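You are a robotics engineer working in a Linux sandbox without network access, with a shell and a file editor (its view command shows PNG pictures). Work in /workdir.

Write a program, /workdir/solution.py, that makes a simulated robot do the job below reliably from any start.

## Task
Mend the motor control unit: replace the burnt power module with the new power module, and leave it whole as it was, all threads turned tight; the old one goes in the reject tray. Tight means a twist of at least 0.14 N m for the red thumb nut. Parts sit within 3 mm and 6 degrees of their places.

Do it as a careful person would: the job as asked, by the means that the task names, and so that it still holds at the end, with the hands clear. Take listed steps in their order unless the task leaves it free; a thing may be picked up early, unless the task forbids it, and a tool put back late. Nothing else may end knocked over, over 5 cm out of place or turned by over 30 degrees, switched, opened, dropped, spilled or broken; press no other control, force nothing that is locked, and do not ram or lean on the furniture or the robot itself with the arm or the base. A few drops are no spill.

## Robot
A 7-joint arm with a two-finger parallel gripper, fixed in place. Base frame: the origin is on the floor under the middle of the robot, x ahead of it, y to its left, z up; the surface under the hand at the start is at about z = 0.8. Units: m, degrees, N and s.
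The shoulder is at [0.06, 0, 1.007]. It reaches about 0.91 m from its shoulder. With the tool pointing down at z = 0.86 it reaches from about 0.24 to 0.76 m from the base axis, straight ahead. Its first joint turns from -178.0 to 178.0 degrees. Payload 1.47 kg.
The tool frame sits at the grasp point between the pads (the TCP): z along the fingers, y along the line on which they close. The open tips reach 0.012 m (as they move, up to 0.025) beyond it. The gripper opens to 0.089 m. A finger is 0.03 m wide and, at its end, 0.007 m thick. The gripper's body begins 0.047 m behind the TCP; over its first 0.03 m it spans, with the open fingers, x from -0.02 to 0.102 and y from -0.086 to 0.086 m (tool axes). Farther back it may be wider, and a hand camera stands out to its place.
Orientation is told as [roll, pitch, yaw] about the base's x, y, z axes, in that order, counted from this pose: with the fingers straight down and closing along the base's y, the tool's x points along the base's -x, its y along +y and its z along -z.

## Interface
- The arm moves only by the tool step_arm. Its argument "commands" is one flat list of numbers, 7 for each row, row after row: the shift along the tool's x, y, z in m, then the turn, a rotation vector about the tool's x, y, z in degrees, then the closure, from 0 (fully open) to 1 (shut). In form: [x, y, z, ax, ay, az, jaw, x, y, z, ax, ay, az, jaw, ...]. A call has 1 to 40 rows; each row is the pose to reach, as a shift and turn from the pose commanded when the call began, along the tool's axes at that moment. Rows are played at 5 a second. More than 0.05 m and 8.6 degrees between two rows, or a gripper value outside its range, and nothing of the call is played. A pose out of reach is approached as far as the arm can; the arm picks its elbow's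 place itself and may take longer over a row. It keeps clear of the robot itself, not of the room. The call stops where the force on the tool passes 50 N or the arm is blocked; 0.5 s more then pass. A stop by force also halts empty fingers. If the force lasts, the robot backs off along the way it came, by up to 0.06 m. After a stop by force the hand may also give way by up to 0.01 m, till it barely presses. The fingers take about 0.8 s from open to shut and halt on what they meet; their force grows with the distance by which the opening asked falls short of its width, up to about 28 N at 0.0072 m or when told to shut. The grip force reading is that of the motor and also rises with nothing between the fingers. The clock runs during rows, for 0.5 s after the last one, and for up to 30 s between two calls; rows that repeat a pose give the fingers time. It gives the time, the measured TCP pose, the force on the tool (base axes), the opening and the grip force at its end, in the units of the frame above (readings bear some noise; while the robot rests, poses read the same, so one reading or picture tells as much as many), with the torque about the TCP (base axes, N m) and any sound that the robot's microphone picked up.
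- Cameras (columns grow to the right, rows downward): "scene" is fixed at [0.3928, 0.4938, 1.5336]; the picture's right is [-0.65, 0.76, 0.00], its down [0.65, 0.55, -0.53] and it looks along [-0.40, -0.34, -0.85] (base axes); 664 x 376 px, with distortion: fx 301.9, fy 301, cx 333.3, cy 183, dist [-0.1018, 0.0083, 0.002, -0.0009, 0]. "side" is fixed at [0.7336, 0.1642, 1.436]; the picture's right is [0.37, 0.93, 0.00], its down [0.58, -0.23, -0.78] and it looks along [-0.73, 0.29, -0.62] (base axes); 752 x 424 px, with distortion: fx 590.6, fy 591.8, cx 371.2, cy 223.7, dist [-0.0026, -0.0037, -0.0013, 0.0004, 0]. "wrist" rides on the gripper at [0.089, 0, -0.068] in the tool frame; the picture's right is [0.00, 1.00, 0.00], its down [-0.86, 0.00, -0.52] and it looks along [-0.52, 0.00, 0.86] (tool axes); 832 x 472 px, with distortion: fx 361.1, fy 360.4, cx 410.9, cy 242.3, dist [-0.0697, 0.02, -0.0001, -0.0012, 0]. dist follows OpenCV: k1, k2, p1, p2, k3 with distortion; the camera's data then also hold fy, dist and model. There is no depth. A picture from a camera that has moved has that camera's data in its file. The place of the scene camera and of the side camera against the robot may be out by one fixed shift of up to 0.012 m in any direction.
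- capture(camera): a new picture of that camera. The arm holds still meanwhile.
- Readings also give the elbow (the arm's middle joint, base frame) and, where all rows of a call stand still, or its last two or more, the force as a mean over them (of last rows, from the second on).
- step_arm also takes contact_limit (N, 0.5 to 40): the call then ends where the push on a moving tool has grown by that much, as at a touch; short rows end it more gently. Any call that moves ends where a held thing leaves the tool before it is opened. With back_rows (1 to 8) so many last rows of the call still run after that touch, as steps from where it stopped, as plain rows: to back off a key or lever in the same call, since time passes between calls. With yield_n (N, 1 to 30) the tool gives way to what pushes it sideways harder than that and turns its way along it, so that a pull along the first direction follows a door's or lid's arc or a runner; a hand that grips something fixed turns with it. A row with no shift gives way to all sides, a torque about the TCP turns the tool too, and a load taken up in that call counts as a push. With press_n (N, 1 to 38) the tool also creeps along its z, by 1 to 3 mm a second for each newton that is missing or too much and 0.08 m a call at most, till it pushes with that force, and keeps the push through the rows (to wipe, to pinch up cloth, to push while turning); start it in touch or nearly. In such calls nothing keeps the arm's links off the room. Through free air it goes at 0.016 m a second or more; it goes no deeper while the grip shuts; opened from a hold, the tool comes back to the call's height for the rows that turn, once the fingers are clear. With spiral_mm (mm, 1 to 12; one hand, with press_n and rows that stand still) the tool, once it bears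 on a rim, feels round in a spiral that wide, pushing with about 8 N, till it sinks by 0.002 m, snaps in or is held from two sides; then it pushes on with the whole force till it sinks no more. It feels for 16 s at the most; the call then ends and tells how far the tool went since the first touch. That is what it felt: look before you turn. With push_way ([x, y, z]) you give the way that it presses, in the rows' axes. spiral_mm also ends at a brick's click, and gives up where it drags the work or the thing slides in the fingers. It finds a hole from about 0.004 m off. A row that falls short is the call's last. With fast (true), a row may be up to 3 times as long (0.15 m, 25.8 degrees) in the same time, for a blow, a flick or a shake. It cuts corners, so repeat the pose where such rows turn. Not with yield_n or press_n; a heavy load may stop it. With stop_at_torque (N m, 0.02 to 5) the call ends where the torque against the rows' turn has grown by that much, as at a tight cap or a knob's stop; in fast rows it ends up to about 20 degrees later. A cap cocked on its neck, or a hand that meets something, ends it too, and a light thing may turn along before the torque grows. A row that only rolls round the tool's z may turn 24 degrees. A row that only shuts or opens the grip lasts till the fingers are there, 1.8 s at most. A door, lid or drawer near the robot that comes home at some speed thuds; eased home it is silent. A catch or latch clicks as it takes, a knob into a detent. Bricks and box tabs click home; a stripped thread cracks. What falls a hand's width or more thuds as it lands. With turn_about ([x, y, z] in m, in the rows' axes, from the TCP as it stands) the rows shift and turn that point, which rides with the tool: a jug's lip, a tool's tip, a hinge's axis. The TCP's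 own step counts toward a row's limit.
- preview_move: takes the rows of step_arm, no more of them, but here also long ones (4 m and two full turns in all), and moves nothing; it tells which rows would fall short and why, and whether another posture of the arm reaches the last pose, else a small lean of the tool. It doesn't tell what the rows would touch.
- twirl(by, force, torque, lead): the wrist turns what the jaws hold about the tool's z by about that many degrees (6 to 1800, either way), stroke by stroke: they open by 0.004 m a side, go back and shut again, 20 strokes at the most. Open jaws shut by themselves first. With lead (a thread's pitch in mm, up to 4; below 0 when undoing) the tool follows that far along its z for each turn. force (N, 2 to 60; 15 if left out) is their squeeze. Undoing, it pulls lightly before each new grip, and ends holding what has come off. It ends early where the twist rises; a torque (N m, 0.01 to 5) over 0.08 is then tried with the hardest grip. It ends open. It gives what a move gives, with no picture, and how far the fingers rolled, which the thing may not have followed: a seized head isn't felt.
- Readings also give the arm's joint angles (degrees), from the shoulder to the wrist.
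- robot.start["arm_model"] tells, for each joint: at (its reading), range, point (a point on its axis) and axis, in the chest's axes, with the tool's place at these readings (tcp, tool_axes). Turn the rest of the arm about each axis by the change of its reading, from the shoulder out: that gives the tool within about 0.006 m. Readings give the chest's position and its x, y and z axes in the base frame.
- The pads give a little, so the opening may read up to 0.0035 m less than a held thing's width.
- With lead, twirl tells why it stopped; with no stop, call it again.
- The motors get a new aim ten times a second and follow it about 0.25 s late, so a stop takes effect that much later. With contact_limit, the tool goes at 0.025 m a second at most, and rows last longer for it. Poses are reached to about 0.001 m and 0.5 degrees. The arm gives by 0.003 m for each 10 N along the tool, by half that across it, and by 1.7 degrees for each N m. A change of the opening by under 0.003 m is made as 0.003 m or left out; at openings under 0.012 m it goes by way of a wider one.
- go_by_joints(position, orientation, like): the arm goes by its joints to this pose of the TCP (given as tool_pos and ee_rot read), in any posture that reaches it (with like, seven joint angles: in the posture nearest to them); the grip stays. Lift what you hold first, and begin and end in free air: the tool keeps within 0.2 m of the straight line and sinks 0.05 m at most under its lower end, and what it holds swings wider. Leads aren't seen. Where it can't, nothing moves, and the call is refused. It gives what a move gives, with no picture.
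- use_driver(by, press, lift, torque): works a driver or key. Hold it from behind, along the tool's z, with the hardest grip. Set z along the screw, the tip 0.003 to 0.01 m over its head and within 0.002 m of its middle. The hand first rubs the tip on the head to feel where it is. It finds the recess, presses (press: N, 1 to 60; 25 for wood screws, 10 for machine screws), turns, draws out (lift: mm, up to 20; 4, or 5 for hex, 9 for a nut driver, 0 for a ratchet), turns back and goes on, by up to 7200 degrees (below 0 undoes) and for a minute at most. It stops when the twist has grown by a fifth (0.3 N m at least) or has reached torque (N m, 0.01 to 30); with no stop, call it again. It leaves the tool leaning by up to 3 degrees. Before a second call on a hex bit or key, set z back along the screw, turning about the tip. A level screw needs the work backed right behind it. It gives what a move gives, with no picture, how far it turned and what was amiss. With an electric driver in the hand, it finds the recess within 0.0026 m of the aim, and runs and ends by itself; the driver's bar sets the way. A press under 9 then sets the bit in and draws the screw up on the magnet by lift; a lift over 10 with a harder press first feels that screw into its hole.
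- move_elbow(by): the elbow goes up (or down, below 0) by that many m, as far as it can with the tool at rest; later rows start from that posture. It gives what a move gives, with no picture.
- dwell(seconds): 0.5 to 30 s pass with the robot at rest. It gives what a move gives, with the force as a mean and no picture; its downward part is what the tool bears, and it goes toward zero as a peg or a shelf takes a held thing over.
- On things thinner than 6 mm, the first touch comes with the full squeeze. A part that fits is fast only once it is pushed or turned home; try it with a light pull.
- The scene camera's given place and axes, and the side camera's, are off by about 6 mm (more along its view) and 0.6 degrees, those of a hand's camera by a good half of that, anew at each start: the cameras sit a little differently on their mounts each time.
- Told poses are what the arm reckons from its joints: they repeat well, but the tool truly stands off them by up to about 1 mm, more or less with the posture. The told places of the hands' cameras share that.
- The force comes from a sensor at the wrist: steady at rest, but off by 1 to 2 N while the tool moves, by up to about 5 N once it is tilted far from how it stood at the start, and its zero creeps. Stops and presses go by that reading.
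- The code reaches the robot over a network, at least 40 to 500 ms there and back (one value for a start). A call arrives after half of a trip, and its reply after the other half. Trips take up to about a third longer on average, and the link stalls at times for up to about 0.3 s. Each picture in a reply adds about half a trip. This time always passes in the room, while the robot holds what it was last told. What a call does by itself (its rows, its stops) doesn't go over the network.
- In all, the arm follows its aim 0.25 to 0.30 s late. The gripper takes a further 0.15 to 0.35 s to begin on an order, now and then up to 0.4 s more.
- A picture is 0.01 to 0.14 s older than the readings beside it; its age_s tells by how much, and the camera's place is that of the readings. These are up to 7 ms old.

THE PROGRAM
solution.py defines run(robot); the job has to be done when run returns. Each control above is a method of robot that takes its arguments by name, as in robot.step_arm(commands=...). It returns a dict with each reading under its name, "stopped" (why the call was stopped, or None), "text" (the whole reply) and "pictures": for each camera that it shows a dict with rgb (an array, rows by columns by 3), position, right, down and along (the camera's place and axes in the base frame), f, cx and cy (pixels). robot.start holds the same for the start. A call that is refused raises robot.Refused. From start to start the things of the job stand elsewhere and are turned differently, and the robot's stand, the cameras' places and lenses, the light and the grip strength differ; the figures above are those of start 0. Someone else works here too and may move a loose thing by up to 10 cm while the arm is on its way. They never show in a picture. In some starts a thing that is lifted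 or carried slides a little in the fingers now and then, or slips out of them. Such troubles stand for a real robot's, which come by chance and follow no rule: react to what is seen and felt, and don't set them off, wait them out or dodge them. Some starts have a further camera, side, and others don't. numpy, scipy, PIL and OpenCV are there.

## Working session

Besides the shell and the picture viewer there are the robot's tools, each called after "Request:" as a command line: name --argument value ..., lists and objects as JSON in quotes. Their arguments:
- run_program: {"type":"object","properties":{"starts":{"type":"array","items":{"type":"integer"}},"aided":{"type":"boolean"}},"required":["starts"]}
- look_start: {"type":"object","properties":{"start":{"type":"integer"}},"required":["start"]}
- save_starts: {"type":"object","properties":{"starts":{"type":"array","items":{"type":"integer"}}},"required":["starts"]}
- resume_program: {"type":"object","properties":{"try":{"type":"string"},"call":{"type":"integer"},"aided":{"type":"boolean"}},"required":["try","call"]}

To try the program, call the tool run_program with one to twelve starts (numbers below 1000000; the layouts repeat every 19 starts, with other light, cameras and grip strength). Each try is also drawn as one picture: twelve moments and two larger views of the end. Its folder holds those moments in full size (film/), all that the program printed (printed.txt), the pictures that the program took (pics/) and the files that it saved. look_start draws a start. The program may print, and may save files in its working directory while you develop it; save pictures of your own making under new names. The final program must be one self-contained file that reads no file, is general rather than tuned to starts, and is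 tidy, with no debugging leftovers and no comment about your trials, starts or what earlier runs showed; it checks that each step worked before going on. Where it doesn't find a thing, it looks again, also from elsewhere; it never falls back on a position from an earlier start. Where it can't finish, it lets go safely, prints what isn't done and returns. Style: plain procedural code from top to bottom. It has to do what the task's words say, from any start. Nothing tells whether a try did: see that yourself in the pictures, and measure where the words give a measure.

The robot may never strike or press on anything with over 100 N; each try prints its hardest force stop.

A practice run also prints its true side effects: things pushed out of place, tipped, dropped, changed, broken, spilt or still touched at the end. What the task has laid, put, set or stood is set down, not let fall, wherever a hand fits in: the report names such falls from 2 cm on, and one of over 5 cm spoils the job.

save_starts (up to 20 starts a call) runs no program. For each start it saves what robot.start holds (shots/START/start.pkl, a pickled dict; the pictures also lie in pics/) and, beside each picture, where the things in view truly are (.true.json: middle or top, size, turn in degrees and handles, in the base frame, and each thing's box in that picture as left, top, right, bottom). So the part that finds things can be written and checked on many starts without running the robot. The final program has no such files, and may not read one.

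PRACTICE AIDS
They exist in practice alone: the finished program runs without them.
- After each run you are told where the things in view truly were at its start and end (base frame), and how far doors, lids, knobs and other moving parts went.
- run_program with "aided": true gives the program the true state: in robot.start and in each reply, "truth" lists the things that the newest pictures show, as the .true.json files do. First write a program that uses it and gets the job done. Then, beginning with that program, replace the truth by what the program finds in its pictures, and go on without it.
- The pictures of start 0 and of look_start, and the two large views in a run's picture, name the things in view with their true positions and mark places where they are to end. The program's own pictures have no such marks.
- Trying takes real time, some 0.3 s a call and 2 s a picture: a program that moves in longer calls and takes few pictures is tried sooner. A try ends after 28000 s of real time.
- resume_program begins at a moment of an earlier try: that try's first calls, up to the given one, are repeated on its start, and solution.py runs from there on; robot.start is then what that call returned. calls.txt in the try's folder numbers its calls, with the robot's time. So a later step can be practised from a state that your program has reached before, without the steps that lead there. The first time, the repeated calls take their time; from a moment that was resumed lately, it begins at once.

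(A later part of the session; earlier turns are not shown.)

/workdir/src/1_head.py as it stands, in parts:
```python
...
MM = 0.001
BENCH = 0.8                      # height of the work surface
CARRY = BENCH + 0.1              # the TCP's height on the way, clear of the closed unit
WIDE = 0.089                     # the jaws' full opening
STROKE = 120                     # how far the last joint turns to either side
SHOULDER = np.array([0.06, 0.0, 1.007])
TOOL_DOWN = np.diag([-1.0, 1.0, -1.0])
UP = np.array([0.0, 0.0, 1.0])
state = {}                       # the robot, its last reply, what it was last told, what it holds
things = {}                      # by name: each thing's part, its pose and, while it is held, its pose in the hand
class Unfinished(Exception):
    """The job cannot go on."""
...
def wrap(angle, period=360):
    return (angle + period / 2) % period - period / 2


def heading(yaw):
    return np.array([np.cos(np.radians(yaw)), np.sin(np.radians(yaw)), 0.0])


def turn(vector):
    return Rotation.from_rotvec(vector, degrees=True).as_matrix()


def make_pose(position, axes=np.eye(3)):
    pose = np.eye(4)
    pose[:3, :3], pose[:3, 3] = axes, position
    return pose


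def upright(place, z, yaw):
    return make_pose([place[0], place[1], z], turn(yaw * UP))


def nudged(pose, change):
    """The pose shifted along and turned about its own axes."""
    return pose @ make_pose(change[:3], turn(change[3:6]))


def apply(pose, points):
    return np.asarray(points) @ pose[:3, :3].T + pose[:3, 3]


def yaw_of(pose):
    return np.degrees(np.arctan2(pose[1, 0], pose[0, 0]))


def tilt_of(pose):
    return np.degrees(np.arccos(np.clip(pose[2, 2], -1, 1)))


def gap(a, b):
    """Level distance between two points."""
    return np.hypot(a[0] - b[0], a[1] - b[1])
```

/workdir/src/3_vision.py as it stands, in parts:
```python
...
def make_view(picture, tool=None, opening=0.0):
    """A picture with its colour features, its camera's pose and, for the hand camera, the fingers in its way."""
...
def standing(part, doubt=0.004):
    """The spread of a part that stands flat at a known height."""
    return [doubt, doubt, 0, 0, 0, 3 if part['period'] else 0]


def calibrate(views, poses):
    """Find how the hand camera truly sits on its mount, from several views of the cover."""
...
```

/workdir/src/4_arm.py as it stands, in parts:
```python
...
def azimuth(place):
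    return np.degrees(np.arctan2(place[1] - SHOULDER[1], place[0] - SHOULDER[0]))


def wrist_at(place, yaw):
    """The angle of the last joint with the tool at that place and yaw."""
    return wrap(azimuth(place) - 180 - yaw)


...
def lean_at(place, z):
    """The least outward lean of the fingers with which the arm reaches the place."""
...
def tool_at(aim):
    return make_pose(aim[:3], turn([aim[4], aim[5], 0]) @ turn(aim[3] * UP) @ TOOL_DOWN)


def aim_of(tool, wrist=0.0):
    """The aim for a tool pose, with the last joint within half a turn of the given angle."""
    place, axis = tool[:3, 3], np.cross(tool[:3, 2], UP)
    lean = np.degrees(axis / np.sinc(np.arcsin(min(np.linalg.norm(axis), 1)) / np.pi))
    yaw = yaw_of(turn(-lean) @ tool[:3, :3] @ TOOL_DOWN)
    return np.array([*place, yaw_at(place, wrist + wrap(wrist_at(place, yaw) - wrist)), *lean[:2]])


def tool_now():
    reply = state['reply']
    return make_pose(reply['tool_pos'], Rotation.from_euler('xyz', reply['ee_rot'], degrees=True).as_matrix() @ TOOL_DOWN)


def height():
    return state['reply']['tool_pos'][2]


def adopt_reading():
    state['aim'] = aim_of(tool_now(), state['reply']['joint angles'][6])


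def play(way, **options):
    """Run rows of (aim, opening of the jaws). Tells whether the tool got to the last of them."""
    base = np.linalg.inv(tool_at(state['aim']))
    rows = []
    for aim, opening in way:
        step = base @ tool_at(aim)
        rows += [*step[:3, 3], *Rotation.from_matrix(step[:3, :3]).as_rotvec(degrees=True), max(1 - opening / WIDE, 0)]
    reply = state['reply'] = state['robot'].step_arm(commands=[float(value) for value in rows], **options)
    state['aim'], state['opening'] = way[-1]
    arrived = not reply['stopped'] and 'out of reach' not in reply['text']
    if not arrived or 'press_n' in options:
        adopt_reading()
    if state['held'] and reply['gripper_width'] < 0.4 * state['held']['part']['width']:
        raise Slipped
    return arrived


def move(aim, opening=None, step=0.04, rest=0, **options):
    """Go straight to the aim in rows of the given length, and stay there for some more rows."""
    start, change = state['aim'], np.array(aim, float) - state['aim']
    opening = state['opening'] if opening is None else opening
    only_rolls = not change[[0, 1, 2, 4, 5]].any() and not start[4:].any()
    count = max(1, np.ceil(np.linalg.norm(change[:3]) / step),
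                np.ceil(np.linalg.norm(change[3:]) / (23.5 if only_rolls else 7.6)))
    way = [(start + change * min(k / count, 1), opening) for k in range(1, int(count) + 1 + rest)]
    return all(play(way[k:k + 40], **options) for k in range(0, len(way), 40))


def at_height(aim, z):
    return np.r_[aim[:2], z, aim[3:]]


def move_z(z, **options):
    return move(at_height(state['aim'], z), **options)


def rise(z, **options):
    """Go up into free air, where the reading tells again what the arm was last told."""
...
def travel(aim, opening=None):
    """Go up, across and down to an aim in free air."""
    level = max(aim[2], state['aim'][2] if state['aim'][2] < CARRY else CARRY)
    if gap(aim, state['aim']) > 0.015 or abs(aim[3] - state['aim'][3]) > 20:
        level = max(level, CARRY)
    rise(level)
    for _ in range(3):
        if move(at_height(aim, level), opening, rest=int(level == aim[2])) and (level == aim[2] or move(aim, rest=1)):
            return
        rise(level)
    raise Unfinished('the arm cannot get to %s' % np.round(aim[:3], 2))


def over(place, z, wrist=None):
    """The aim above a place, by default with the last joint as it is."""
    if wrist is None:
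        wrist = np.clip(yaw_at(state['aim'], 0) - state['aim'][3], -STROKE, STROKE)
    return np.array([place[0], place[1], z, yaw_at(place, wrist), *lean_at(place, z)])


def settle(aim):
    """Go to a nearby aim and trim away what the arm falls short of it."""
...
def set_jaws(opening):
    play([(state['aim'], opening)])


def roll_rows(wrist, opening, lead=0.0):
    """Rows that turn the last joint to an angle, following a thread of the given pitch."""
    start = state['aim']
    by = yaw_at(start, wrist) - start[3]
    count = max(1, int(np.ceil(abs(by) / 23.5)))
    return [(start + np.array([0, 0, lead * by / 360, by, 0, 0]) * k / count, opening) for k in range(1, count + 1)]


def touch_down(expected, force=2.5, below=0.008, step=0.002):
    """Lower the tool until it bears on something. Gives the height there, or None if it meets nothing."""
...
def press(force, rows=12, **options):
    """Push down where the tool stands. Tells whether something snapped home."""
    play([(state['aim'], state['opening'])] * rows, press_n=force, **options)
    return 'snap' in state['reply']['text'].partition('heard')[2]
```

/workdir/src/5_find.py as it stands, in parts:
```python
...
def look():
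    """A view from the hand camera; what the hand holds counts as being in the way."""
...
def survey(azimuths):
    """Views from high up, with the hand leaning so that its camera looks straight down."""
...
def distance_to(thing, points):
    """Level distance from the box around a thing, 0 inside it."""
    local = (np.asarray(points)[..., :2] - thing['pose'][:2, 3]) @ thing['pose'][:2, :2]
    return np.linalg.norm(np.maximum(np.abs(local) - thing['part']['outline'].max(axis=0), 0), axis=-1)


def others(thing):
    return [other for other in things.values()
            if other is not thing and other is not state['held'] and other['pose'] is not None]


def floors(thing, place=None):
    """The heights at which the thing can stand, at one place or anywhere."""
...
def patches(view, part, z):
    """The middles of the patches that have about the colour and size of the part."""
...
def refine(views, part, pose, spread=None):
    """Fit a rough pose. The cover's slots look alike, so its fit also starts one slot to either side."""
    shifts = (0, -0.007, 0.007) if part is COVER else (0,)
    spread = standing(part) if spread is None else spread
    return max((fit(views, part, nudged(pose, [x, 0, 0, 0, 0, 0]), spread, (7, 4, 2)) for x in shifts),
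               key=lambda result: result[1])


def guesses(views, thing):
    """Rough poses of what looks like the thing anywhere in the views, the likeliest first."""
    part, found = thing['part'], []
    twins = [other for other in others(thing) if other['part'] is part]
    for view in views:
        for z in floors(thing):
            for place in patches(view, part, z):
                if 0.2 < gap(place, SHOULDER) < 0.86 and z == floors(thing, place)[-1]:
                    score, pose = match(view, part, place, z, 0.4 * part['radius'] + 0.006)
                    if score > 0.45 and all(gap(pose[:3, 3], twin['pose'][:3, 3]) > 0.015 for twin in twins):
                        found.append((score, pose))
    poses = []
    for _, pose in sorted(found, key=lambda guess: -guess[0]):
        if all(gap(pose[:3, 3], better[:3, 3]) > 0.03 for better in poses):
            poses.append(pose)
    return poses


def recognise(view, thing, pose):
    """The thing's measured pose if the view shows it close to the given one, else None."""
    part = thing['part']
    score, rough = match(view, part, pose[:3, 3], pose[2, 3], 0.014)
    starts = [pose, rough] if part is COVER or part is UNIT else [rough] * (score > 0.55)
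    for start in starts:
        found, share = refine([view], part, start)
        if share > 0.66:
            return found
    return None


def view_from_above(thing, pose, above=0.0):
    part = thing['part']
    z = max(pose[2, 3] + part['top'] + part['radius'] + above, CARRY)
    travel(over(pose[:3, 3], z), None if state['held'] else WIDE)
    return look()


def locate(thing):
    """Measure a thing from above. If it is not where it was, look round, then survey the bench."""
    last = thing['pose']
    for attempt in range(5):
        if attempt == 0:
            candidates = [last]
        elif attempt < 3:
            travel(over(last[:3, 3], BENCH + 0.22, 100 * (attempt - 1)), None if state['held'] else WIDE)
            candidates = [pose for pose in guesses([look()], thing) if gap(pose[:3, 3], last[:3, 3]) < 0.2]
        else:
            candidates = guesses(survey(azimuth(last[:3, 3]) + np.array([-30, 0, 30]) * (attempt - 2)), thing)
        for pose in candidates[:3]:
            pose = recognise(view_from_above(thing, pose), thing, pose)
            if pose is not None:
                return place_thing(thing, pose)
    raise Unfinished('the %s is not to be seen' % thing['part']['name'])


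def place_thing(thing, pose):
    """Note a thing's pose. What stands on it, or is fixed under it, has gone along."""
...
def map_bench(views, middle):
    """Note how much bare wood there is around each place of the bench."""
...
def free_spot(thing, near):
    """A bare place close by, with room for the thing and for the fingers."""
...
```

```bash
cd /workdir && python3 - <<'E'
s=open('src/1_head.py').read()
s=s.replace("CARRY = BENCH + 0.1              # the TCP's height on the way, clear of the closed unit\n","CLEAR = BENCH + 0.079            # what is carried at this height passes over the closed unit\n")
s=s.replace("SHOULDER =","TIGHT = 0.14                     # N m\nSHOULDER =",1)
open('src/1_head.py','w').write(s)
s=open('src/4_arm.py').read()
s=s.replace('''def adopt_reading():
    state['aim'] = aim_of(tool_now(), state['reply']['joint angles'][6])
''','''def push():
    """How hard the tool is pushed upward; below 0 it is pulled down."""
    return state['reply']['contact_force'][2]


def reading():
    return aim_of(tool_now(), state['reply']['joint angles'][6])


def carry_height():
    return CLEAR + (state['held']['hold'][2, 3] if state['held'] else 0.026)
''')
s=s.replace('''    base = np.linalg.inv(tool_at(state['aim']))
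    rows = []
    for aim, opening in way:
        step = base @ tool_at(aim)
''','''    start, rows = state['aim'], []
    for aim, opening in way:
        step = np.linalg.inv(tool_at(start)) @ tool_at(aim)
''')
s=s.replace('''    if not arrived or 'press_n' in options:
        adopt_reading()
''','''    if "on the row's line" in reply['text'] and 'press_n' not in options:
        line, done = [(aim - start) / [MM, MM, MM, 1, 1, 1] for aim in (state['aim'], reading())]
        state['aim'] = start + (state['aim'] - start) * np.clip(done @ line / (line @ line + 1e-9), -0.2, 1)
    elif not arrived or 'press_n' in options:
        state['aim'] = reading()
''')
s=s.replace("        adopt_reading()\n","        state['aim'] = reading()\n")
s=s.replace("only_rolls = not change[[0, 1, 2, 4, 5]].any() and not start[4:].any()","only_rolls = np.allclose([*change[[0, 1, 2, 4, 5]], *start[4:]], 0)")
s=s.replace('''    level = max(aim[2], state['aim'][2] if state['aim'][2] < CARRY else CARRY)
    if gap(aim, state['aim']) > 0.015 or abs(aim[3] - state['aim'][3]) > 20:
        level = max(level, CARRY)
    rise(level)
    for _ in range(3):
        if move(at_height(aim, level), opening, rest=int(level == aim[2])) and (level == aim[2] or move(aim, rest=1)):
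            return
        rise(level)
''','''    level = max(aim[2], carry_height())
    for _ in range(3):
        rise(carry_height())
        if (level == aim[2] or move(at_height(aim, level), opening)) and move(aim, opening, rest=1):
            return
''')
s+='''

def ease_off():
    """Take back what is left of a push."""
    for _ in range(4):
        if push() < 2.5:
            break
        move_z(state['aim'][2] + 0.0003 * push(), step=0.003, rest=1)
    state['aim'] = reading()


def comes_free():
    """Try the held thing with a light pull; if it holds fast, go back."""
    aim, z, before = state['aim'], height(), push()
    if move_z(aim[2] + 0.004, step=0.001, rest=2, contact_limit=3 + max(before, 0)):
        if height() > z + 0.002 and push() > min(before, 0) - 2.5:
            return True
    move(aim)
    return False
'''
open('src/4_arm.py','w').write(s)
s=open('src/5_find.py').read()
s=s.replace("""    starts = [pose, rough] if part is COVER or part is UNIT else [rough] * (score > 0.55)
    for start in starts:
        found, share = refine([view], part, start)
        if share > 0.66:
            return found
    return None
""","""    if part['radius'] > 0.05:
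        found, share = refine([view], part, pose)
        if share > 0.75:
            return found
    found, share = refine([view], part, rough)
    return found if score > 0.5 and share > 0.4 and score + share > 1.2 else None
""")
s=s.replace("""def view_from_above(thing, pose, above=0.0):
    part = thing['part']
    z = max(pose[2, 3] + part['top'] + part['radius'] + above, CARRY)
    travel(over(pose[:3, 3], z), None if state['held'] else WIDE)
    return look()


""","""def view_from_above(part, pose):
    travel(over(pose[:3, 3], max(pose[2, 3] + part['plane'] + part['radius'], carry_height())), WIDE)
    return look()


""")
s=s.replace("None if state['held'] else WIDE","WIDE").replace("view_from_above(thing, pose)","view_from_above(thing['part'], pose)")
s=s.replace('''def locate(thing):
    """Measure a thing from above. If it is not where it was, look round, then survey the bench."""
''','''def landmark(thing):
    """What shows best where the thing is."""
    if not thing['on_unit']:
        return thing
    return things['cover'] if things['cover']['on_unit'] else things['unit']


def still_there(view, thing, slack=0.0):
    """Whether the view shows the thing about where it was. Shifts beyond the slack are noted."""
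    mark = landmark(thing)
    pose = recognise(view, mark, mark['pose'])
    if pose is not None and gap(pose[:3, 3], mark['pose'][:3, 3]) >= slack:
        place_thing(mark, pose)
    return pose is not None


def locate(thing):
    """Measure a thing from above. If it is not where it was, look round, then survey the bench."""
    thing = landmark(thing)
''')
open('src/5_find.py','w').write(s)
E
cat > src/6_hand.py <<'E'


# ---------------------------------------------------------------- taking and putting

def grip_pose(part, angle):
    """The tool in the part's frame, turned by the angle against it."""
    return make_pose(part['point'], turn(angle * UP) @ TOOL_DOWN)


def grasp_aim(thing, angle):
    aim = aim_of(thing['pose'] @ grip_pose(thing['part'], angle))
    lean = lean_at(aim, aim[2] + 0.04)
    if lean.any():
        aim[4:] = lean
        aim[2] += 0.02 * np.radians(np.linalg.norm(lean))
    return aim


def best_turns(thing, goal, wrist):
    """The turns of the hand, first those that keep the fingers clear and suit the last joint here and at the goal."""
    half = thing['part']['opening'] / 2
    fingers = [[x, side * (half + out), z] for x in (-0.015, 0, 0.015) for side in (-1, 1)
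               for out, z in ((0.009, 0.025), (0.016, 0.008), (0.03, -0.017), (0.05, -0.017))]

    def cost(angle):
        aim = grasp_aim(thing, angle)
        points = apply(tool_at(aim), fingers)
        room = min([np.maximum(distance_to(other, points), points[:, 2] - other['pose'][2, 3] - other['part']['top']).min()
                    for other in others(thing) if distance_to(other, aim[:3]) > 0] + [0.01])
        here = wrist_at(aim, aim[3])
        there = 0 if goal is None else wrist_at(goal[:3, 3], yaw_of(goal) + angle)
        return max(abs(here - wrist), abs(there)) + 1000 * (abs(here) > 145) - 15000 * room

    return sorted(thing['part']['turns'], key=cost)


def take_hold(thing, goal=None, wrist=0):
    """Close the fingers on a thing, wherever it now stands, and note how it sits in them."""
    part, hindered = thing['part'], 0
    for _ in range(8):
        locate(thing)
        turns = best_turns(thing, goal, wrist)
        angle = turns[3 * (hindered // 2) % len(turns)]
        before = grasp_aim(thing, angle)
        travel(at_height(before, before[2] + 0.035), part['opening'])
        view = look()
        if not still_there(view, thing):
            continue
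        if part is NUT and thing['on_unit']:
            pose = recognise(view, thing, thing['pose'])
            if pose is None:
                continue
            thing['pose'] = pose
        aim = grasp_aim(thing, angle)
        if gap(aim, before) > 0.006:
            continue
        settle(at_height(aim, aim[2] + 0.02))
        move_z(aim[2], step=0.005, contact_limit=4)
        if height() < aim[2] + 0.003 or move_z(aim[2], step=0.003, contact_limit=4):
            set_jaws(0)
            if abs(state['reply']['gripper_width'] - part['width']) < 0.003:
                return note_hold(thing, angle)
            set_jaws(max(part['opening'], state['reply']['gripper_width'] + 0.008))
        hindered += 1
    raise Unfinished('the %s cannot be gripped' % part['name'])


def note_hold(thing, angle):
    """The fingers centre and square the part; the rest comes from the picture, while its height is still known."""
    part, view = thing['part'], look()
    x, _, z = apply(np.linalg.inv(view['tool']) @ thing['pose'], part['point'])
    pose = view['tool'] @ make_pose([x, 0, z]) @ np.linalg.inv(grip_pose(part, angle))
    fitted, share = fit([view], part, pose, [MM, MM, 0, 0, 0, 0.3 * bool(part['period'])], (5, 3, 2))
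    thing['hold'] = thing['first_hold'] = np.linalg.inv(view['tool']) @ (fitted if share > 0.5 else pose)
    state['held'] = thing


def slide(view):
    """Measure the held thing anew. Gives how far it has slid in the fingers since it was gripped."""
    thing = state['held']
    start = view['tool'] @ thing['first_hold']
    pose, share = max((fit([dict(view, load=[])], thing['part'], nudged(start, [0, 0, -drop, 0, 0, 0]),
                           thing['part']['play'], (6, 3, 2)) for drop in (0, 0.003, 0.007)),
                      key=lambda result: result[1])
    if share < 0.45:
        return np.inf
    thing['hold'] = np.linalg.inv(view['tool']) @ pose
    return np.linalg.norm(pose[:3, 3] - start[:3, 3])


def lift():
    """Raise the held thing straight up, gently at first."""
    state['held']['on_unit'] = False
    move_z(state['aim'][2] + 0.012, step=0.003)
    aim = state['aim']
    lean = lean_at(aim, carry_height())
    move(np.r_[aim[:2], max(carry_height(), aim[2]), aim[3], lean if lean.any() else aim[4:]], step=0.012)


def aim_for(goal):
    """The aim that brings the held thing to a pose, as level as the arm's reach allows."""
    thing = state['held']
    aim = aim_of(goal @ np.linalg.inv(thing['hold']))
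    lean = lean_at(aim, carry_height())
    if lean.any():
        aim[4:] = lean
        aim[:3] += goal[:3, 3] - (tool_at(aim) @ thing['hold'])[:3, 3]
        aim[2] += 0.7 * thing['part']['radius'] * np.radians(np.linalg.norm(lean))
    return aim


def carry_over(place, yaw=None):
    """Carry the held thing over a place, by default without turning the last joint. Gives the aim for putting it there."""
    if yaw is None:
        yaw = yaw_of(tool_at(over(place, CLEAR)) @ state['held']['hold'])
    aim = aim_for(upright(place, place[2], yaw))
    travel(at_height(aim, carry_height()))
    return aim


def release(z):
    """Let go of the held thing, which stands at height z, and rise."""
    thing, state['held'] = state['held'], None
    pose = tool_now() @ thing['hold']
    thing['pose'] = upright(pose[:3, 3], z, yaw_of(pose))
    set_jaws(thing['part']['opening'])
    move_z(state['aim'][2] + 0.02, step=0.007)


def put_aside(yaw=None):
    """Set the held thing down on a bare place close by."""
    thing = state['held']
    for _ in range(4):
        spot = free_spot(thing, thing.get('spot', state['aim']))
        aim = carry_over(spot, yaw)
        z = touch_down(aim[2])
        if z is not None and z < aim[2] + 0.011:
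            return release(BENCH)
        grid, room = state['bench']
        room[np.linalg.norm(grid - spot, axis=2) < thing['part']['radius'] + 0.03] = 0
    raise Unfinished('the %s cannot be set down' % thing['part']['name'])
E
cat > src/7_job.py <<'E'


# ---------------------------------------------------------------- the steps of the job
# Each step tells whether it has worked. If not, it leaves the hand empty and is begun again.

def add_thing(name, part, pose, on_unit=False):
    things[name] = dict(part=part, pose=pose, on_unit=on_unit)
    return things[name]


def calibrate_on_cover(rough):
    """Measure the cover from four sides, and with it the hand camera's mount. Gives the cover's pose or None."""
    views, poses = [], []
    for z, wrist in ((0.18, 0), (0.1, 0), (0.1, -90), (0.1, 90)):
        travel(over(rough[:3, 3], BENCH + z, wrist), WIDE)
        views.append(look())
        score, rough = match(views[-1], COVER, rough[:3, 3], rough[2, 3], 0.025, [yaw_of(rough)] if poses else None)
        pose, share = refine(views[-1:], COVER, rough, [0.004, 0.004, 0.006, 0.5, 0.5, 2])
        if share < 0.7:
            return None
        poses.append(pose)
    correction, pose, miss = calibrate(views, poses)
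    if miss > 1:
        return None
    state['correction'] = correction
    return pose


def find_everything(_):
    things.clear()
    cover = add_thing('cover', COVER, None)
    views = [make_view(picture) for picture in state['robot'].start['pictures'].values()]
    seen = [match(view, COVER, place, BENCH + 0.026, 0.03) for view in views for place in patches(view, COVER, BENCH + 0.026)
            if 0.2 < gap(place, SHOULDER) < 0.8]
    middle = azimuth(max(seen, key=lambda guess: guess[0])[1][:3, 3] if seen else state['aim'])
    unit = add_thing('unit', UNIT, None)
    views, found = [], {}
    for spread in ([28, 0, -28], [-56, 56], [84, -84], [14, -14]):
        views += survey(np.clip(middle + np.array(spread), -150, 150))
        for name, part, z in (('cover', COVER, BENCH + 0.026), ('module', MODULE, BENCH), ('tray', TRAY, BENCH)):
            found[name] = guesses(views, dict(part=part), [z])
        if all(found.values()):
            break
    else:
        raise Unfinished('not to be seen: ' + ', '.join(name for name in found if not found[name]))
    cover['pose'] = calibrate_on_cover(found['cover'][0])
    if cover['pose'] is None:
        return False
    unit['pose'] = nudged(cover['pose'], [0, 0, -0.026, 0, 0, 0])
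    cover['on_unit'] = unit['on_unit'] = True
    for name, side in (('first nut', -1), ('second nut', 1)):
        add_thing(name, NUT, upright(hole(side), BENCH + 0.052, 0), True)['side'] = side
    add_thing('new module', MODULE, found['module'][0])
    add_thing('tray', TRAY, found['tray'][0])
    map_bench(views, unit['pose'][:3, 3])
    cover['spot'] = free_spot(cover, unit['pose'][:3, 3])
    return True


def hole(side):
    """Where a stud comes through the cover."""
    return apply(things['cover']['pose'], [side * STUD_X, 0, 0.026])


def stroke(wrist, **options):
    """Grip the nut afresh, as far back as the last joint goes, and turn it on to the given angle."""
    play([(state['aim'], NUT['opening'])] + roll_rows(-wrist, NUT['opening']))
    return play([(state['aim'], 0)] + roll_rows(wrist, 0, PITCH), **options)


def take_off_nut(nut):
    take_hold(nut, wrist=STROKE if nut['on_unit'] else 0)
    if nut['on_unit']:
        play(roll_rows(-STROKE, 0, PITCH))
        for count in range(20):
            stroke(-STROKE)
            if count > 4 and comes_free():
                break
        else:
            raise Unfinished('a thumb nut does not come off')
        nut['hold'] = make_pose([0, 0, NUT['point'][2]], TOOL_DOWN)
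    lift()
    put_aside()
    return True


def take_off_cover(cover):
    first = cover['on_unit']
    take_hold(cover)
    if first and not comes_free():
        raise Unfinished('the cover does not lift')
    lift()
    put_aside()
    return True


def find_socket(unit):
    """With the cover off it shows which way round the unit stands."""
    view = view_from_above(UNIT, unit['pose'])
    yaw = yaw_of(unit['pose'])
    _, rough = match(view, UNIT, unit['pose'][:3, 3], BENCH, 0.01, [yaw, yaw + 180])
    pose, share = refine([view], UNIT, rough)
    if share < 0.7:
        locate(unit)
        return False
    unit['pose'], unit['cover_turn'] = pose, 180 * round(wrap(yaw_of(pose) - yaw) / 180)
    add_thing('burnt module', BURNT, socket(), True)
    return True


def socket():
    return things['unit']['pose'] @ make_pose(SOCKET)


def unplug():
    """Pull in small steps until the held module has left its socket."""
    start, before = height(), push()
    for _ in range(20):
        move_z(state['aim'][2] + 0.0015, rest=1)
        if height() > start + 0.006 and push() > before - 2:
            return
        if height() > start + 0.012:
            break
    move_z(start, step=0.002)
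    raise Unfinished('the burnt module does not come out')


def reject_burnt_module(burnt):
    tray = things['tray']
    locate(tray)
    take_hold(burnt)
    if burnt['on_unit']:
        unplug()
    lift()
    floor = apply(tray['pose'], [0, 0, 0.002])
    aim = carry_over(floor)
    if not still_there(look(), tray):
        put_aside()
        return False
    z = touch_down(aim[2])
    if z is None or z > aim[2] + 0.011:
        put_aside()
        return False
    release(floor[2])
    locate(burnt)
    return bool((np.abs(apply(np.linalg.inv(tray['pose']), burnt['pose'][:3, 3])[:2]) < [0.035, 0.02]).all())


def plug_in_new_module(module):
    unit = things['unit']
    locate(unit)
    take_hold(module, socket())
    leaned = np.linalg.norm(state['aim'][4:]) > 1.5
    lift()
    aim = aim_for(socket())
    if leaned or abs(wrist_at(aim, aim[3])) > 145:
        put_aside(yaw_of(socket()))
        return False
    travel(at_height(aim, carry_height()))
    view = look()
    if slide(view) > 0.002 or not still_there(view, unit):
        put_aside(yaw_of(socket()))
        return False
    aim = aim_for(socket())
    settle(at_height(aim, aim[2] + 0.013))
    z = touch_down(aim[2] + 0.002, force=2)
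    snapped = False
    if z is not None and z < aim[2] + 0.01:
        snapped = press(25) if z < aim[2] + 0.004 else press(25, 15, spiral_mm=4)
        if not snapped and height() < aim[2] + 0.004:
            snapped = press(36)
        ease_off()
    if z is None or height() > aim[2] + 0.003 or not snapped and comes_free():
        lift()
        put_aside(yaw_of(socket()))
        return False
    release(socket()[2, 3])
    module['on_unit'] = True
    return True


def cover_seat():
    unit = things['unit']
    return nudged(unit['pose'], [0, 0, 0.026, 0, 0, unit['cover_turn']])


def put_on_cover(cover):
    unit = things['unit']
    locate(unit)
    take_hold(cover, cover_seat())
    lift()
    aim = at_height(aim_for(cover_seat()), carry_height())
    sideways = heading(aim[3] + 90)
    travel(aim + [*0.14 * sideways * np.sign(sideways @ (state['aim'] - aim)[:3]), 0, 0, 0])
    if not still_there(look(), unit, 0.003):
        put_aside(yaw_of(cover_seat()))
        return False
    travel(at_height(aim_for(cover_seat()), carry_height()))
    if slide(look()) > 0.008:
        put_aside(yaw_of(cover_seat()))
        return False
    aim = aim_for(cover_seat())
    settle(at_height(aim, aim[2] + 0.014))
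    z = touch_down(aim[2], force=2)
    if z is not None and aim[2] + 0.003 < height():
        press(6, 10)
    if z is not None and aim[2] + 0.003 < height():
        press(9, 15, spiral_mm=4)
    ease_off()
    if z is None or abs(height() - aim[2]) > 0.003:
        lift()
        put_aside(yaw_of(cover_seat()))
        return False
    release(cover_seat()[2, 3])
    locate(cover)
    cover['on_unit'] = gap(cover['pose'][:3, 3], unit['pose'][:3, 3]) < 0.006 and cover['pose'][2, 3] > BENCH + 0.02
    return cover['on_unit']


def measure_stud(nut):
    """The foot of the nut's stud, seen from two sides. None if the unit has moved or the nut has slid."""
    views = []
    for wrist in (30, -STROKE):
        travel(over(hole(nut['side']), BENCH + 0.111, wrist))
        views.append(look())
        if not still_there(views[-1], things['cover']):
            return None
    if slide(views[-1]) > 0.0015:
        return None
    stud = upright(hole(nut['side']), BENCH + 0.052, 0)
    pose, share = fit(views, STUD, stud, standing(STUD, 0.0015), (4, 3, 2))
    return (pose if share > 0.6 and gap(pose[:3, 3], stud[:3, 3]) < 0.0025 else stud)[:3, 3]


def start_thread(nut, stud):
    """Set the nut on the stud's end and turn it about that, lightly pressed, until a pull shows that it has caught."""
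    yaw = yaw_of(tool_at(over(stud, CLEAR, -STROKE)) @ nut['hold'])
    aim = aim_for(upright(stud, BENCH + STUD_TOP - 0.001, yaw))
    settle(at_height(aim, aim[2] + 0.006))
    z = touch_down(aim[2], below=0.004, step=0.001)
    if z is None or z > aim[2] + 0.004:
        return False
    start = state['aim']
    centre = apply(tool_at(start), nut['hold'][:3, 3])
    way = []
    for angle in np.linspace(0, -2 * STROKE, 33)[1:]:
        place = centre + turn(angle * UP) @ (start[:3] - centre) + UP * (PITCH * angle / 360 - 0.0007)
        way.append((np.r_[place, start[3] + angle, 0, 0], 0))
    return play(way, stop_at_torque=0.12) is not None and not comes_free()


def tighten():
    """Run the nut down to its seat, then turn on in small steps, feeling the twist. Gives the twist reached."""
    for _ in range(6):
        if not stroke(STROKE, stop_at_torque=0.2):
            break
    for _ in range(5):
        play([(state['aim'], NUT['opening'])] + roll_rows(-60, NUT['opening']))
        state['reply'] = state['robot'].twirl(by=720, torque=0.2, lead=PITCH / MM)
        state['aim'] = reading()
        if state['reply']['stopped'] is None:
            continue
        play([(state['aim'], NUT['opening'])] + roll_rows(0, NUT['opening']))
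        set_jaws(0)
        twists = []
        while len(twists) < 14 and (len(twists) < 5 or np.median(twists[-5:]) < 1.25 * TIGHT):
            move(state['aim'] - [0, 0, 0, 4, 0, 0], rest=1)
            twists.append(state['reply']['wrist_torque'][2])
        if sorted(twists)[-3] > 1.1 * TIGHT:
            return sorted(twists)[-3]
    return 0.0


def put_on_nut(nut):
    take_hold(nut)
    lift()
    stud = measure_stud(nut)
    if stud is None or not start_thread(nut, stud):
        put_aside()
        locate(things['cover'])
        return False
    set_jaws(NUT['opening'])
    move(np.r_[stud[:2], state['aim'][2:4], 0, 0])
    twist = tighten()
    seated = height() < stud[2] + NUT['point'][2] + 0.003
    release(stud[2])
    nut['on_unit'] = True
    if twist < TIGHT or not seated:
        raise Unfinished('a thumb nut does not come tight')
    print('Thumb nut tightened to %.2f N m.' % twist)
    return True


# ---------------------------------------------------------------- the job

STEPS = [('find the unit, the new module and the reject tray', find_everything, None),
         ('take off the first thumb nut', take_off_nut, 'first nut'),
         ('take off the second thumb nut', take_off_nut, 'second nut'),
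         ('take off the cover', take_off_cover, 'cover'),
         ('find the socket', find_socket, 'unit'),
         ('put the burnt module in the reject tray', reject_burnt_module, 'burnt module'),
         ('plug in the new module', plug_in_new_module, 'new module'),
         ('put the cover back', put_on_cover, 'cover'),
         ('screw on the first thumb nut', put_on_nut, 'first nut'),
         ('screw on the second thumb nut', put_on_nut, 'second nut')]


def note_slip():
    """The thing has fallen somewhere under the hand."""
    thing, state['held'] = state['held'], None
    pose = tool_now() @ thing['hold']
    thing['on_unit'] = False
    thing['pose'] = upright(pose[:3, 3], floors(thing, pose[:3, 3])[-1], yaw_of(pose))
    rise(carry_height())


def work_at(step, thing):
    for _ in range(7):
        try:
            if step(thing):
                return
        except Slipped:
            note_slip()
    raise Unfinished('it did not work in several tries')


def clear_hands():
    """Set down what is still held, unless it is fast, and take the hand away."""
    try:
        if state['held'] and not state['held']['on_unit']:
            put_aside()
    except Unfinished:
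        touch_down(BENCH + state['held']['hold'][2, 3] + 0.07, below=0.075)
    except Slipped:
        pass
    state['held'] = None
    set_jaws(max(state['opening'], min(state['reply']['gripper_width'] + 0.014, WIDE)))
    rise(BENCH + 0.115, step=0.02)
    travel(over(state['aim'], BENCH + 0.22))


def run(robot):
    state.clear()
    state.update(robot=robot, reply=robot.start, held=None, opening=WIDE)
    state['aim'] = reading()
    for index, (_, step, name) in enumerate(STEPS):
        try:
            work_at(step, things.get(name))
        except (Unfinished, robot.Refused) as trouble:
            print('Stopped: %s. Not done: %s.' % (trouble, '; '.join(words for words, _, _ in STEPS[index:])))
            break
    else:
        print('The unit is mended and closed.')
    clear_hands()
E
python3 - <<'E'
s=open('/workdir/src/5_find.py').read()
s=s.replace("def guesses(views, thing):","def guesses(views, thing, heights=None):").replace("for z in floors(thing):","for z in heights or floors(thing):").replace("and z == floors(thing, place)[-1]:","and (heights or z == floors(thing, place)[-1]):")
open('/workdir/src/5_find.py','w').write(s)
E
cat > src/9_dev.py <<'E'


# ---- development logging (not part of the final file)
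import pickle, time, inspect, traceback
LOG = open('log.txt', 'w', buffering=1)
def log(*a): print(*a, file=LOG)
STD = ('clock','tool_pos','ee_rot','contact_force','wrist_torque','gripper_width','grasp_force','joint angles','elbow','chest position','chest axes',"joints allow a turn about the tool's z of",'mean force','stops so far','truth')
DEV = dict(n=0, truth=None)
def caller():
    names = [f.function for f in inspect.stack(0) if f.function not in ('caller','call','play','move','<genexpr>','<listcomp>','wrapped','look','move_z')]
    return '<'.join(names[:2])
def p3(p): return '(%.1f %.1f %.1f)' % tuple(np.array(p[:3]) * 1e3)
TRUE = {'cover':'control unit cover','unit':'motor control unit','new module':'power module','burnt module':'burnt power module','nut':'red thumb nut','reject tray':'reject tray'}
def err(part, pose):
    if pose is None: return 'None'
    o = '%s y%.1f t%.1f' % (p3(pose[:3, 3]), yaw_of(pose), tilt_of(pose))
    ts = [t for t in DEV['truth'] or [] if t['name'] == TRUE.get(part['name']) and 'centre' in t]
    if ts:
        t = min(ts, key=lambda t: gap(t['centre'], pose[:3, 3]))
        c = apply(pose, [0, 0, part['top'] / 2])
        o += ' ERR%s y%.0f tt%s' % (p3(c - t['centre']), wrap(yaw_of(pose) - t['yaw'], part['period'] or 1), t.get('tilt'))
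    return o
class Spy:
    def __init__(self, robot): self.robot = robot; self.start = robot.start; self.Refused = robot.Refused
    def __getattr__(self, name):
        def call(**kw):
            r = getattr(self.robot, name)(**kw); DEV['n'] += 1; who = caller()
            if r.get('truth'): DEV['truth'] = r['truth']
            if name == 'capture':
                log(f"[{DEV['n']}] PIC {who}")
                pickle.dump(dict(pic=r['pictures']['wrist'], r={k: v for k, v in state['reply'].items() if k != 'pictures'}, truth=r.get('truth'),
                                 corr=state.get('correction'), things={k: {a: b for a, b in t.items() if a != 'part'} for k, t in things.items()}),
                            open(f"p{DEV['n']:03d}.pkl", 'wb'))
                return r
            ex = [l.split(';')[0][:90].replace('the force on the tool changed by as much as was asked', 'TOUCH') for l in r['text'].split('\n') if l and l.split(':')[0] not in STD and not l.startswith('the hardest')]
            j = r['joint angles']
            log(f"[{DEV['n']}]", who, r['clock'], p3(r['tool_pos']), 'r', *r['ee_rot'], 'F', *r['contact_force'], 'Tz', r['wrist_torque'][2], 'w', r['gripper_width'], 'j7', j[6], *ex)
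            pickle.dump(dict(state={k: v for k, v in state.items() if k in ('correction',)}), open('last.pkl', 'wb'))
            return r
        return call
def spy(name, tell):
    inner = globals()[name]
    def wrapped(*a, **k):
        r = inner(*a, **k); log('  *', name, tell(r, *a, **k)); return r
    globals()[name] = wrapped
_match, _fit = match, fit
def match(*a, **k):
    r = _match(*a, **k); DEV['score'] = r[0]; return r
def fit(*a, **k):
    r = _fit(*a, **k); DEV.setdefault('shares', []).append(round(r[1], 2)); return r
def shares(): return DEV.pop('shares', [])
spy('recognise', lambda r, v, t, p: '%s sc%.2f %s %s' % (t['part']['name'], DEV['score'], shares(), err(t['part'], r)))
spy('guesses', lambda r, v, t, h=None: '%s %s' % (t['part']['name'], [p3(p[:3, 3]) for p in r[:4]]))
spy('calibrate', lambda r, *a: '%s %s med %.2f %s %s' % (p3(r[0]), np.round(r[0][3:], 2), r[2], err(COVER, r[1]), shares()))
spy('note_hold', lambda r, t, a: '%s %s %s %s' % (t['part']['name'], p3(t['hold'][:3, 3]), shares(), err(t['part'], tool_now() @ t['hold'])))
spy('slide', lambda r, v: '%.1f %s %s %s' % (r * 1e3, p3(state['held']['hold'][:3, 3]), shares(), err(state['held']['part'], v['tool'] @ state['held']['hold'])))
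spy('free_spot', lambda r, t, n: '%s %s' % (t['part']['name'], p3(r)))
spy('measure_stud', lambda r, n: 'None' if r is None else '%s hole%s %s' % (p3(r), p3(r - hole(n['side'])), shares()))
spy('touch_down', lambda r, e, **k: 'None' if r is None else '%+.1f' % ((r - e) * 1e3))
spy('comes_free', lambda r: r)
spy('note_slip', lambda r: 'EVENT')
spy('tighten', lambda r, *a: r)
_work_at, _run = work_at, run
def work_at(step, thing):
    def logged(t):
        log('== STEP', step.__name__, 'at call', DEV['n'])
        pickle.dump(dict(state={k: v for k, v in state.items() if k not in ('robot', 'reply', 'held')}, things={k: dict(t, part=t['part']['name']) for k, t in things.items()}), open(f"s{DEV['n']:03d}.pkl", 'wb'))
        r = step(t)
        if not r: log('== EVENT again', step.__name__)
        return r
    try: _work_at(logged, thing)
    except Exception as e:
        log('== EVENT failed', traceback.format_exc()[-900:]); raise
def run(robot):
    t0 = time.process_time()
    _run(Spy(robot)); log('cpu', time.process_time() - t0)
E
cat > mk.sh <<'E'
cd /workdir; cat src/[1-8]_*.py > solution.py; [ "$1" = final ] || cat src/9_dev.py >> solution.py; python3 -c "import ast;ast.parse(open('solution.py').read())"; python3 -m pyflakes solution.py 2>/dev/null; wc -l solution.py
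E
bash mk.sh
```

```text
1313 solution.py
```

Request:
run_program --starts '[0,4]' --aided true

```text
start 0: the program ran to its end; ended at 661 s after 399 calls; force stops 0; side effects: none; picture: runs/017_start0/film.png
truly, at the start (base frame, m): motor control unit middle [0.17, 0.436, 0.83], turned 48.0 degrees; control unit cover middle [0.17, 0.436, 0.847], turned 48.0 degrees; power module middle [0.305, 0.366, 0.812], turned -101.0 degrees; red thumb nut middle [0.134, 0.395, 0.858], turned 48.0 degrees; red thumb nut middle [0.207, 0.477, 0.858], turned 48.0 degrees; reject tray top [0.247, 0.603, 0.802], turned -19.0 degrees; parts scale tare button middle [-0.023, 0.663, 0.819], slid to -0.0 (shut 0.0, open 0.002); tested parts tray middle [0.11, 0.655, 0.808], turned 0.0 degrees; parts scale middle [-0.065, 0.725, 0.809], turned 0.0 degrees; reject tray middle [0.247, 0.603, 0.808], turned -19.0 degrees; flux pen middle [0.171, 0.725, 0.806], turned -90.0 degrees; soldering tile middle [0.17, 0.81, 0.803], turned 0.0 degrees; load switch board middle [0.17, 0.814, 0.808], turned 0.0 degrees
truly, at the end (base frame, m): motor control unit middle [0.171, 0.435, 0.83], turned 49.0 degrees; control unit cover middle [0.171, 0.435, 0.847], turned 49.0 degrees; power module middle [0.165, 0.429, 0.828], turned 49.0 degrees; red thumb nut middle [0.053, 0.355, 0.806], turned -151.0 degrees; red thumb nut middle [0.29, 0.513, 0.806], turned -82.0 degrees; burnt power module middle [0.248, 0.603, 0.814], turned 44.0 degrees; reject tray top [0.247, 0.603, 0.802], turned -19.0 degrees; reject tray middle [0.247, 0.603, 0.808], turned -19.0 degrees; tested parts tray middle [0.11, 0.655, 0.808], turned 0.0 degrees; parts scale tare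 button middle [-0.023, 0.663, 0.819], slid to -0.0 (shut 0.0, open 0.002); flux pen middle [0.171, 0.725, 0.806], turned -90.0 degrees; parts scale middle [-0.065, 0.725, 0.809], turned 0.0 degrees; soldering tile middle [0.17, 0.81, 0.803], turned 0.0 degrees; load switch board middle [0.17, 0.814, 0.808], turned 0.0 degrees; soldering iron middle [0.34, 0.823, 0.838], turned 0.0 degrees
truly, parts that move: parts scale tare button slides from 0 (shut) to 2 (open) mm: -0 at the start, -0 to -0 on the way, -0 at the end; solder reel turns from 0 (shut) to 360 (open) degrees: -0 at the start, -0 to -0 on the way, -0 at the end
Stopped: it did not work in several tries. Not done: screw on the first thumb nut; screw on the second thumb nut.

start 4: the program ran to its end; ended at 824 s after 485 calls; force stops 0; side effects: none; picture: runs/017_start4/film.png
truly, at the start (base frame, m): motor control unit middle [0.237, 0.472, 0.83], turned 7.0 degrees; control unit cover middle [0.237, 0.472, 0.847], turned 7.0 degrees; power module middle [0.52, 0.432, 0.812], turned 106.0 degrees; red thumb nut middle [0.182, 0.466, 0.858], turned 7.0 degrees; red thumb nut middle [0.291, 0.479, 0.858], turned 7.0 degrees; reject tray top [0.41, 0.646, 0.802], turned -16.0 degrees
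truly, at the end (base frame, m): motor control unit middle [0.237, 0.472, 0.83], turned 7.0 degrees; control unit cover middle [0.238, 0.473, 0.847], turned 7.0 degrees; power module middle [0.229, 0.471, 0.828], turned 7.0 degrees; red thumb nut middle [0.183, 0.465, 0.858], turned 24.0 degrees; red thumb nut middle [0.371, 0.493, 0.806], turned -147.0 degrees; burnt power module middle [0.412, 0.646, 0.814], turned -3.0 degrees; reject tray top [0.411, 0.646, 0.802], turned -16.0 degrees; tested parts tray middle [0.26, 0.705, 0.808], turned 0.0 degrees; reject tray middle [0.411, 0.646, 0.808], turned -16.0 degrees; parts scale tare button middle [0.127, 0.713, 0.819], slid to -0.0 (shut 0.0, open 0.002); flux pen middle [0.321, 0.775, 0.806], turned -90.0 degrees; parts scale middle [0.085, 0.775, 0.809], turned 0.0 degrees
truly, parts that move: parts scale tare button slides from 0 (shut) to 2 (open) mm: -0 at the start, -0 to -0 on the way, -0 at the end; solder reel turns from 0 (shut) to 360 (open) degrees: -0 at the start, -0 to -0 on the way, -0 at the end
Thumb nut tightened to 0.20 N m.
Stopped: it did not work in several tries. Not done: screw on the second thumb nut.
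```

```bash
cd /workdir && grep "^  \*\|^==" runs/017_start0/log.txt | cut -c1-170 | awk '/put_on_nut/{n++} n<3' | grep -v comes_free; tail -1 runs/017_start0/log.txt
```

```text
== STEP find_everything at call 0
  * guesses cover ['(173.3 441.4 826.0)']
  * guesses new module ['(309.1 369.7 800.0)']
  * guesses reject tray ['(250.0 611.6 800.0)']
  * calibrate (-2.2 6.8 3.4) [ 0.08  0.22 -0.38] med 0.40 (170.2 435.7 826.0) y48.6 t0.0 ERR(0.2 -0.3 0.0) y1 tt0 [np.float64(0.98), np.float64(0.86), np.float64(0.86), n
  * free_spot cover (-1.8 495.7 800.0)
== STEP take_off_nut at call 19
  * recognise cover sc0.73 [np.float64(0.98), np.float64(0.77), np.float64(0.77)] (170.5 435.7 826.0) y48.5 t0.0 ERR(0.5 -0.3 0.0) y1 tt0
  * recognise cover sc0.65 [np.float64(0.96), np.float64(0.74), np.float64(0.73)] (170.4 435.9 826.0) y48.4 t0.0 ERR(0.4 -0.1 0.0) y0 tt0
  * recognise nut sc0.94 [np.float64(1.0)] (133.9 394.7 852.0) y0.0 t0.0 ERR(-0.1 -0.3 0.0) y0 tt0
  * note_hold nut (-0.4 -0.2 26.2) [np.float64(0.94)] (133.6 394.8 852.0) y0.0 t0.1 ERR(-0.5 -0.2 -0.0) y0 tt0
  * free_spot nut (58.2 355.7 800.0)
  * touch_down +0.2
== STEP take_off_nut at call 57
  * recognise cover sc0.83 [np.float64(0.98), np.float64(0.8), np.float64(0.86)] (170.3 435.2 826.0) y48.7 t0.0 ERR(-0.7 0.2 0.0) y1 tt0
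  * recognise cover sc0.72 [np.float64(0.99), np.float64(0.73), np.float64(0.73)] (170.4 435.0 826.0) y48.7 t0.0 ERR(-0.6 -0.0 0.0) y1 tt0
  * recognise nut sc0.94 [np.float64(0.99)] (206.9 476.5 852.0) y0.0 t0.0 ERR(-0.1 0.5 0.0) y0 tt0
  * note_hold nut (0.3 -0.1 26.6) [np.float64(0.94)] (206.9 476.6 852.0) y0.2 t0.1 ERR(-0.1 0.6 0.0) y0 tt0
  * free_spot nut (290.2 511.7 800.0)
  * touch_down -0.5
== STEP take_off_cover at call 99
  * recognise cover sc0.92 [np.float64(1.0), np.float64(0.79), np.float64(0.85)] (169.5 435.1 826.0) y48.8 t0.0 ERR(-0.5 0.1 0.0) y1 tt0
  * recognise cover sc0.73 [np.float64(0.99), np.float64(0.92), np.float64(0.86)] (169.7 435.3 826.0) y48.8 t0.0 ERR(-0.3 0.3 0.0) y1 tt0
  * note_hold cover (-0.1 -0.1 51.3) [np.float64(0.91)] (169.4 435.2 826.0) y49.1 t0.0 ERR(-0.6 0.2 0.0) y0 tt0
  * free_spot cover (-1.8 495.7 800.0)
  * touch_down +0.1
== STEP find_socket at call 116
== STEP reject_burnt_module at call 119
  * recognise reject tray sc0.86 [np.float64(0.99), np.float64(0.21), np.float64(0.7)] (247.4 602.9 800.0) y161.8 t0.0 ERR(0.4 -0.1 0.0) y1 tt0
  * recognise unit sc0.82 [np.float64(0.99)] (170.6 435.5 800.0) y48.7 t0.0 ERR(0.6 0.5 -0.5) y1 tt0
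  * recognise unit sc0.72 [np.float64(0.94)] (170.5 435.5 800.0) y48.8 t0.0 ERR(0.5 0.5 -0.5) y1 tt0
  * note_hold burnt module (-4.6 -0.0 36.0) [np.float64(1.0)] (164.4 430.1 815.5) y49.1 t0.1 ERR(-0.6 1.0 -0.3) y1 tt0
  * recognise reject tray sc0.73 [np.float64(1.0)] (247.3 603.9 800.0) y161.9 t0.0 ERR(0.3 0.9 0.0) y1 tt0
  * touch_down -0.3
  * recognise burnt module sc0.95 [np.float64(0.99)] (247.7 602.9 802.0) y44.5 t0.0 ERR(-0.3 -0.1 0.3) y0 tt0
== STEP plug_in_new_module at call 144
  * recognise unit sc0.90 [np.float64(0.95)] (170.3 435.5 800.0) y48.9 t0.0 ERR(0.3 0.5 -0.5) y1 tt0
  * recognise new module sc0.93 [np.float64(1.0)] (304.9 365.7 800.0) y-100.5 t0.0 ERR(-0.1 -0.3 0.2) y1 tt0
  * recognise new module sc0.86 [np.float64(0.95)] (304.3 366.1 800.0) y-100.5 t0.0 ERR(-0.7 0.1 0.2) y1 tt0
  * note_hold new module (-5.8 0.0 36.1) [np.float64(1.0)] (303.7 366.8 800.0) y-100.2 t0.2 ERR(-1.4 -0.2 0.2) y1 tt0
  * slide 2.2 (-5.8 0.0 38.3) [np.float64(1.0), np.float64(1.0), 0.0] (164.2 429.8 876.7) y49.2 t0.1 ERR(0.2 -0.2 1.0) y0 tt3
  * free_spot new module (338.2 447.7 800.0)
  * touch_down +5.5
== EVENT again plug_in_new_module
== STEP plug_in_new_module at call 168
  * recognise unit sc0.91 [np.float64(0.98)] (170.4 435.3 800.0) y48.9 t0.0 ERR(0.4 0.3 -0.5) y1 tt0
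  * recognise new module sc0.95 [np.float64(0.99)] (336.5 449.5 800.0) y48.5 t0.0 ERR(0.5 -0.5 0.2) y-1 tt0
  * recognise new module sc0.94 [np.float64(0.97)] (336.8 449.5 800.0) y49.1 t0.0 ERR(0.8 -0.5 0.2) y0 tt0
  * note_hold new module (-6.4 0.0 36.7) [np.float64(1.0)] (336.4 448.2 800.0) y49.5 t0.1 ERR(0.5 -0.8 0.2) y0 tt0
  * slide 0.4 (-6.3 0.0 37.1) [np.float64(1.0), np.float64(1.0), 0.0] (164.7 428.8 878.7) y49.1 t0.1 ERR(0.7 -1.2 -0.0) y0 tt0
  * recognise unit sc0.75 [np.float64(0.96)] (170.3 435.6 800.0) y48.9 t0.0 ERR(0.3 0.6 -0.5) y1 tt0
  * touch_down +3.8
== STEP put_on_cover at call 196
  * recognise unit sc0.88 [np.float64(0.95)] (170.5 434.7 800.0) y49.1 t0.0 ERR(-0.5 -0.3 -0.5) y0 tt0
  * recognise cover sc0.95 [np.float64(1.0), np.float64(0.77), np.float64(0.77)] (-2.0 496.6 800.0) y70.5 t0.0 ERR(-0.0 -0.4 0.0) y0 tt0
  * recognise cover sc0.79 [np.float64(1.0), np.float64(0.92), np.float64(0.86)] (-1.8 496.5 800.0) y70.5 t0.0 ERR(0.2 -0.5 0.0) y1 tt0
  * note_hold cover (-0.4 0.4 51.3) [np.float64(0.84)] (-1.7 496.3 800.0) y70.8 t0.2 ERR(0.4 -0.7 -0.0) y-0 tt0
  * recognise unit sc0.82 [np.float64(0.97)] (171.9 435.5 800.0) y49.1 t0.0 ERR(0.9 0.5 -0.5) y0 tt0
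  * slide 0.3 (-0.2 0.2 51.0) [np.float64(0.96), np.float64(0.96), np.float64(0.87)] (171.0 434.9 878.8) y49.2 t0.4 ERR(0.1 0.0 0.8) y0 tt0
  * touch_down +0.5
  * recognise cover sc0.88 [np.float64(0.99), np.float64(0.86), np.float64(0.86)] (171.0 435.4 826.0) y49.1 t0.0 ERR(-0.0 0.4 -0.0) y0 tt0
== STEP put_on_nut at call 222
  * recognise nut sc0.91 [np.float64(0.99)] (57.5 356.2 800.0) y0.0 t0.0 ERR(-0.5 0.2 0.0) y0 tt0
  * recognise nut sc0.92 [np.float64(1.0)] (57.3 355.9 800.0) y0.0 t0.0 ERR(-0.7 -0.1 0.0) y0 tt0
  * note_hold nut (-0.0 -0.1 26.3) [np.float64(0.92)] (56.6 356.4 800.0) y0.1 t0.2 ERR(-0.4 0.4 -0.0) y0 tt0
  * recognise cover sc0.70 [np.float64(1.0), np.float64(0.91), np.float64(0.93)] (170.9 435.7 826.0) y49.1 t0.0 ERR(-0.1 0.7 -0.0) y0 tt0
  * recognise cover sc0.61 [np.float64(0.89), np.float64(0.85), np.float64(0.83)] (170.4 435.1 826.0) y49.0 t0.0 ERR(-0.6 0.1 -0.0) y0 tt0
  * slide 2.4 (-1.4 0.3 28.2) [np.float64(0.72), np.float64(0.71), np.float64(0.11)] (136.1 394.9 883.1) y124.0 t0.2 ERR(1.1 0.9 -1.9) y-0 tt0
  * measure_stud None
  * free_spot nut (54.2 355.7 800.0)
  * touch_down -2.1
  * recognise cover sc0.94 [np.float64(1.0), np.float64(0.8), np.float64(0.86)] (171.0 434.9 826.0) y49.1 t0.0 ERR(-0.0 -0.1 -0.0) y0 tt0
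== EVENT again put_on_nut
cpu 21.128848074
```

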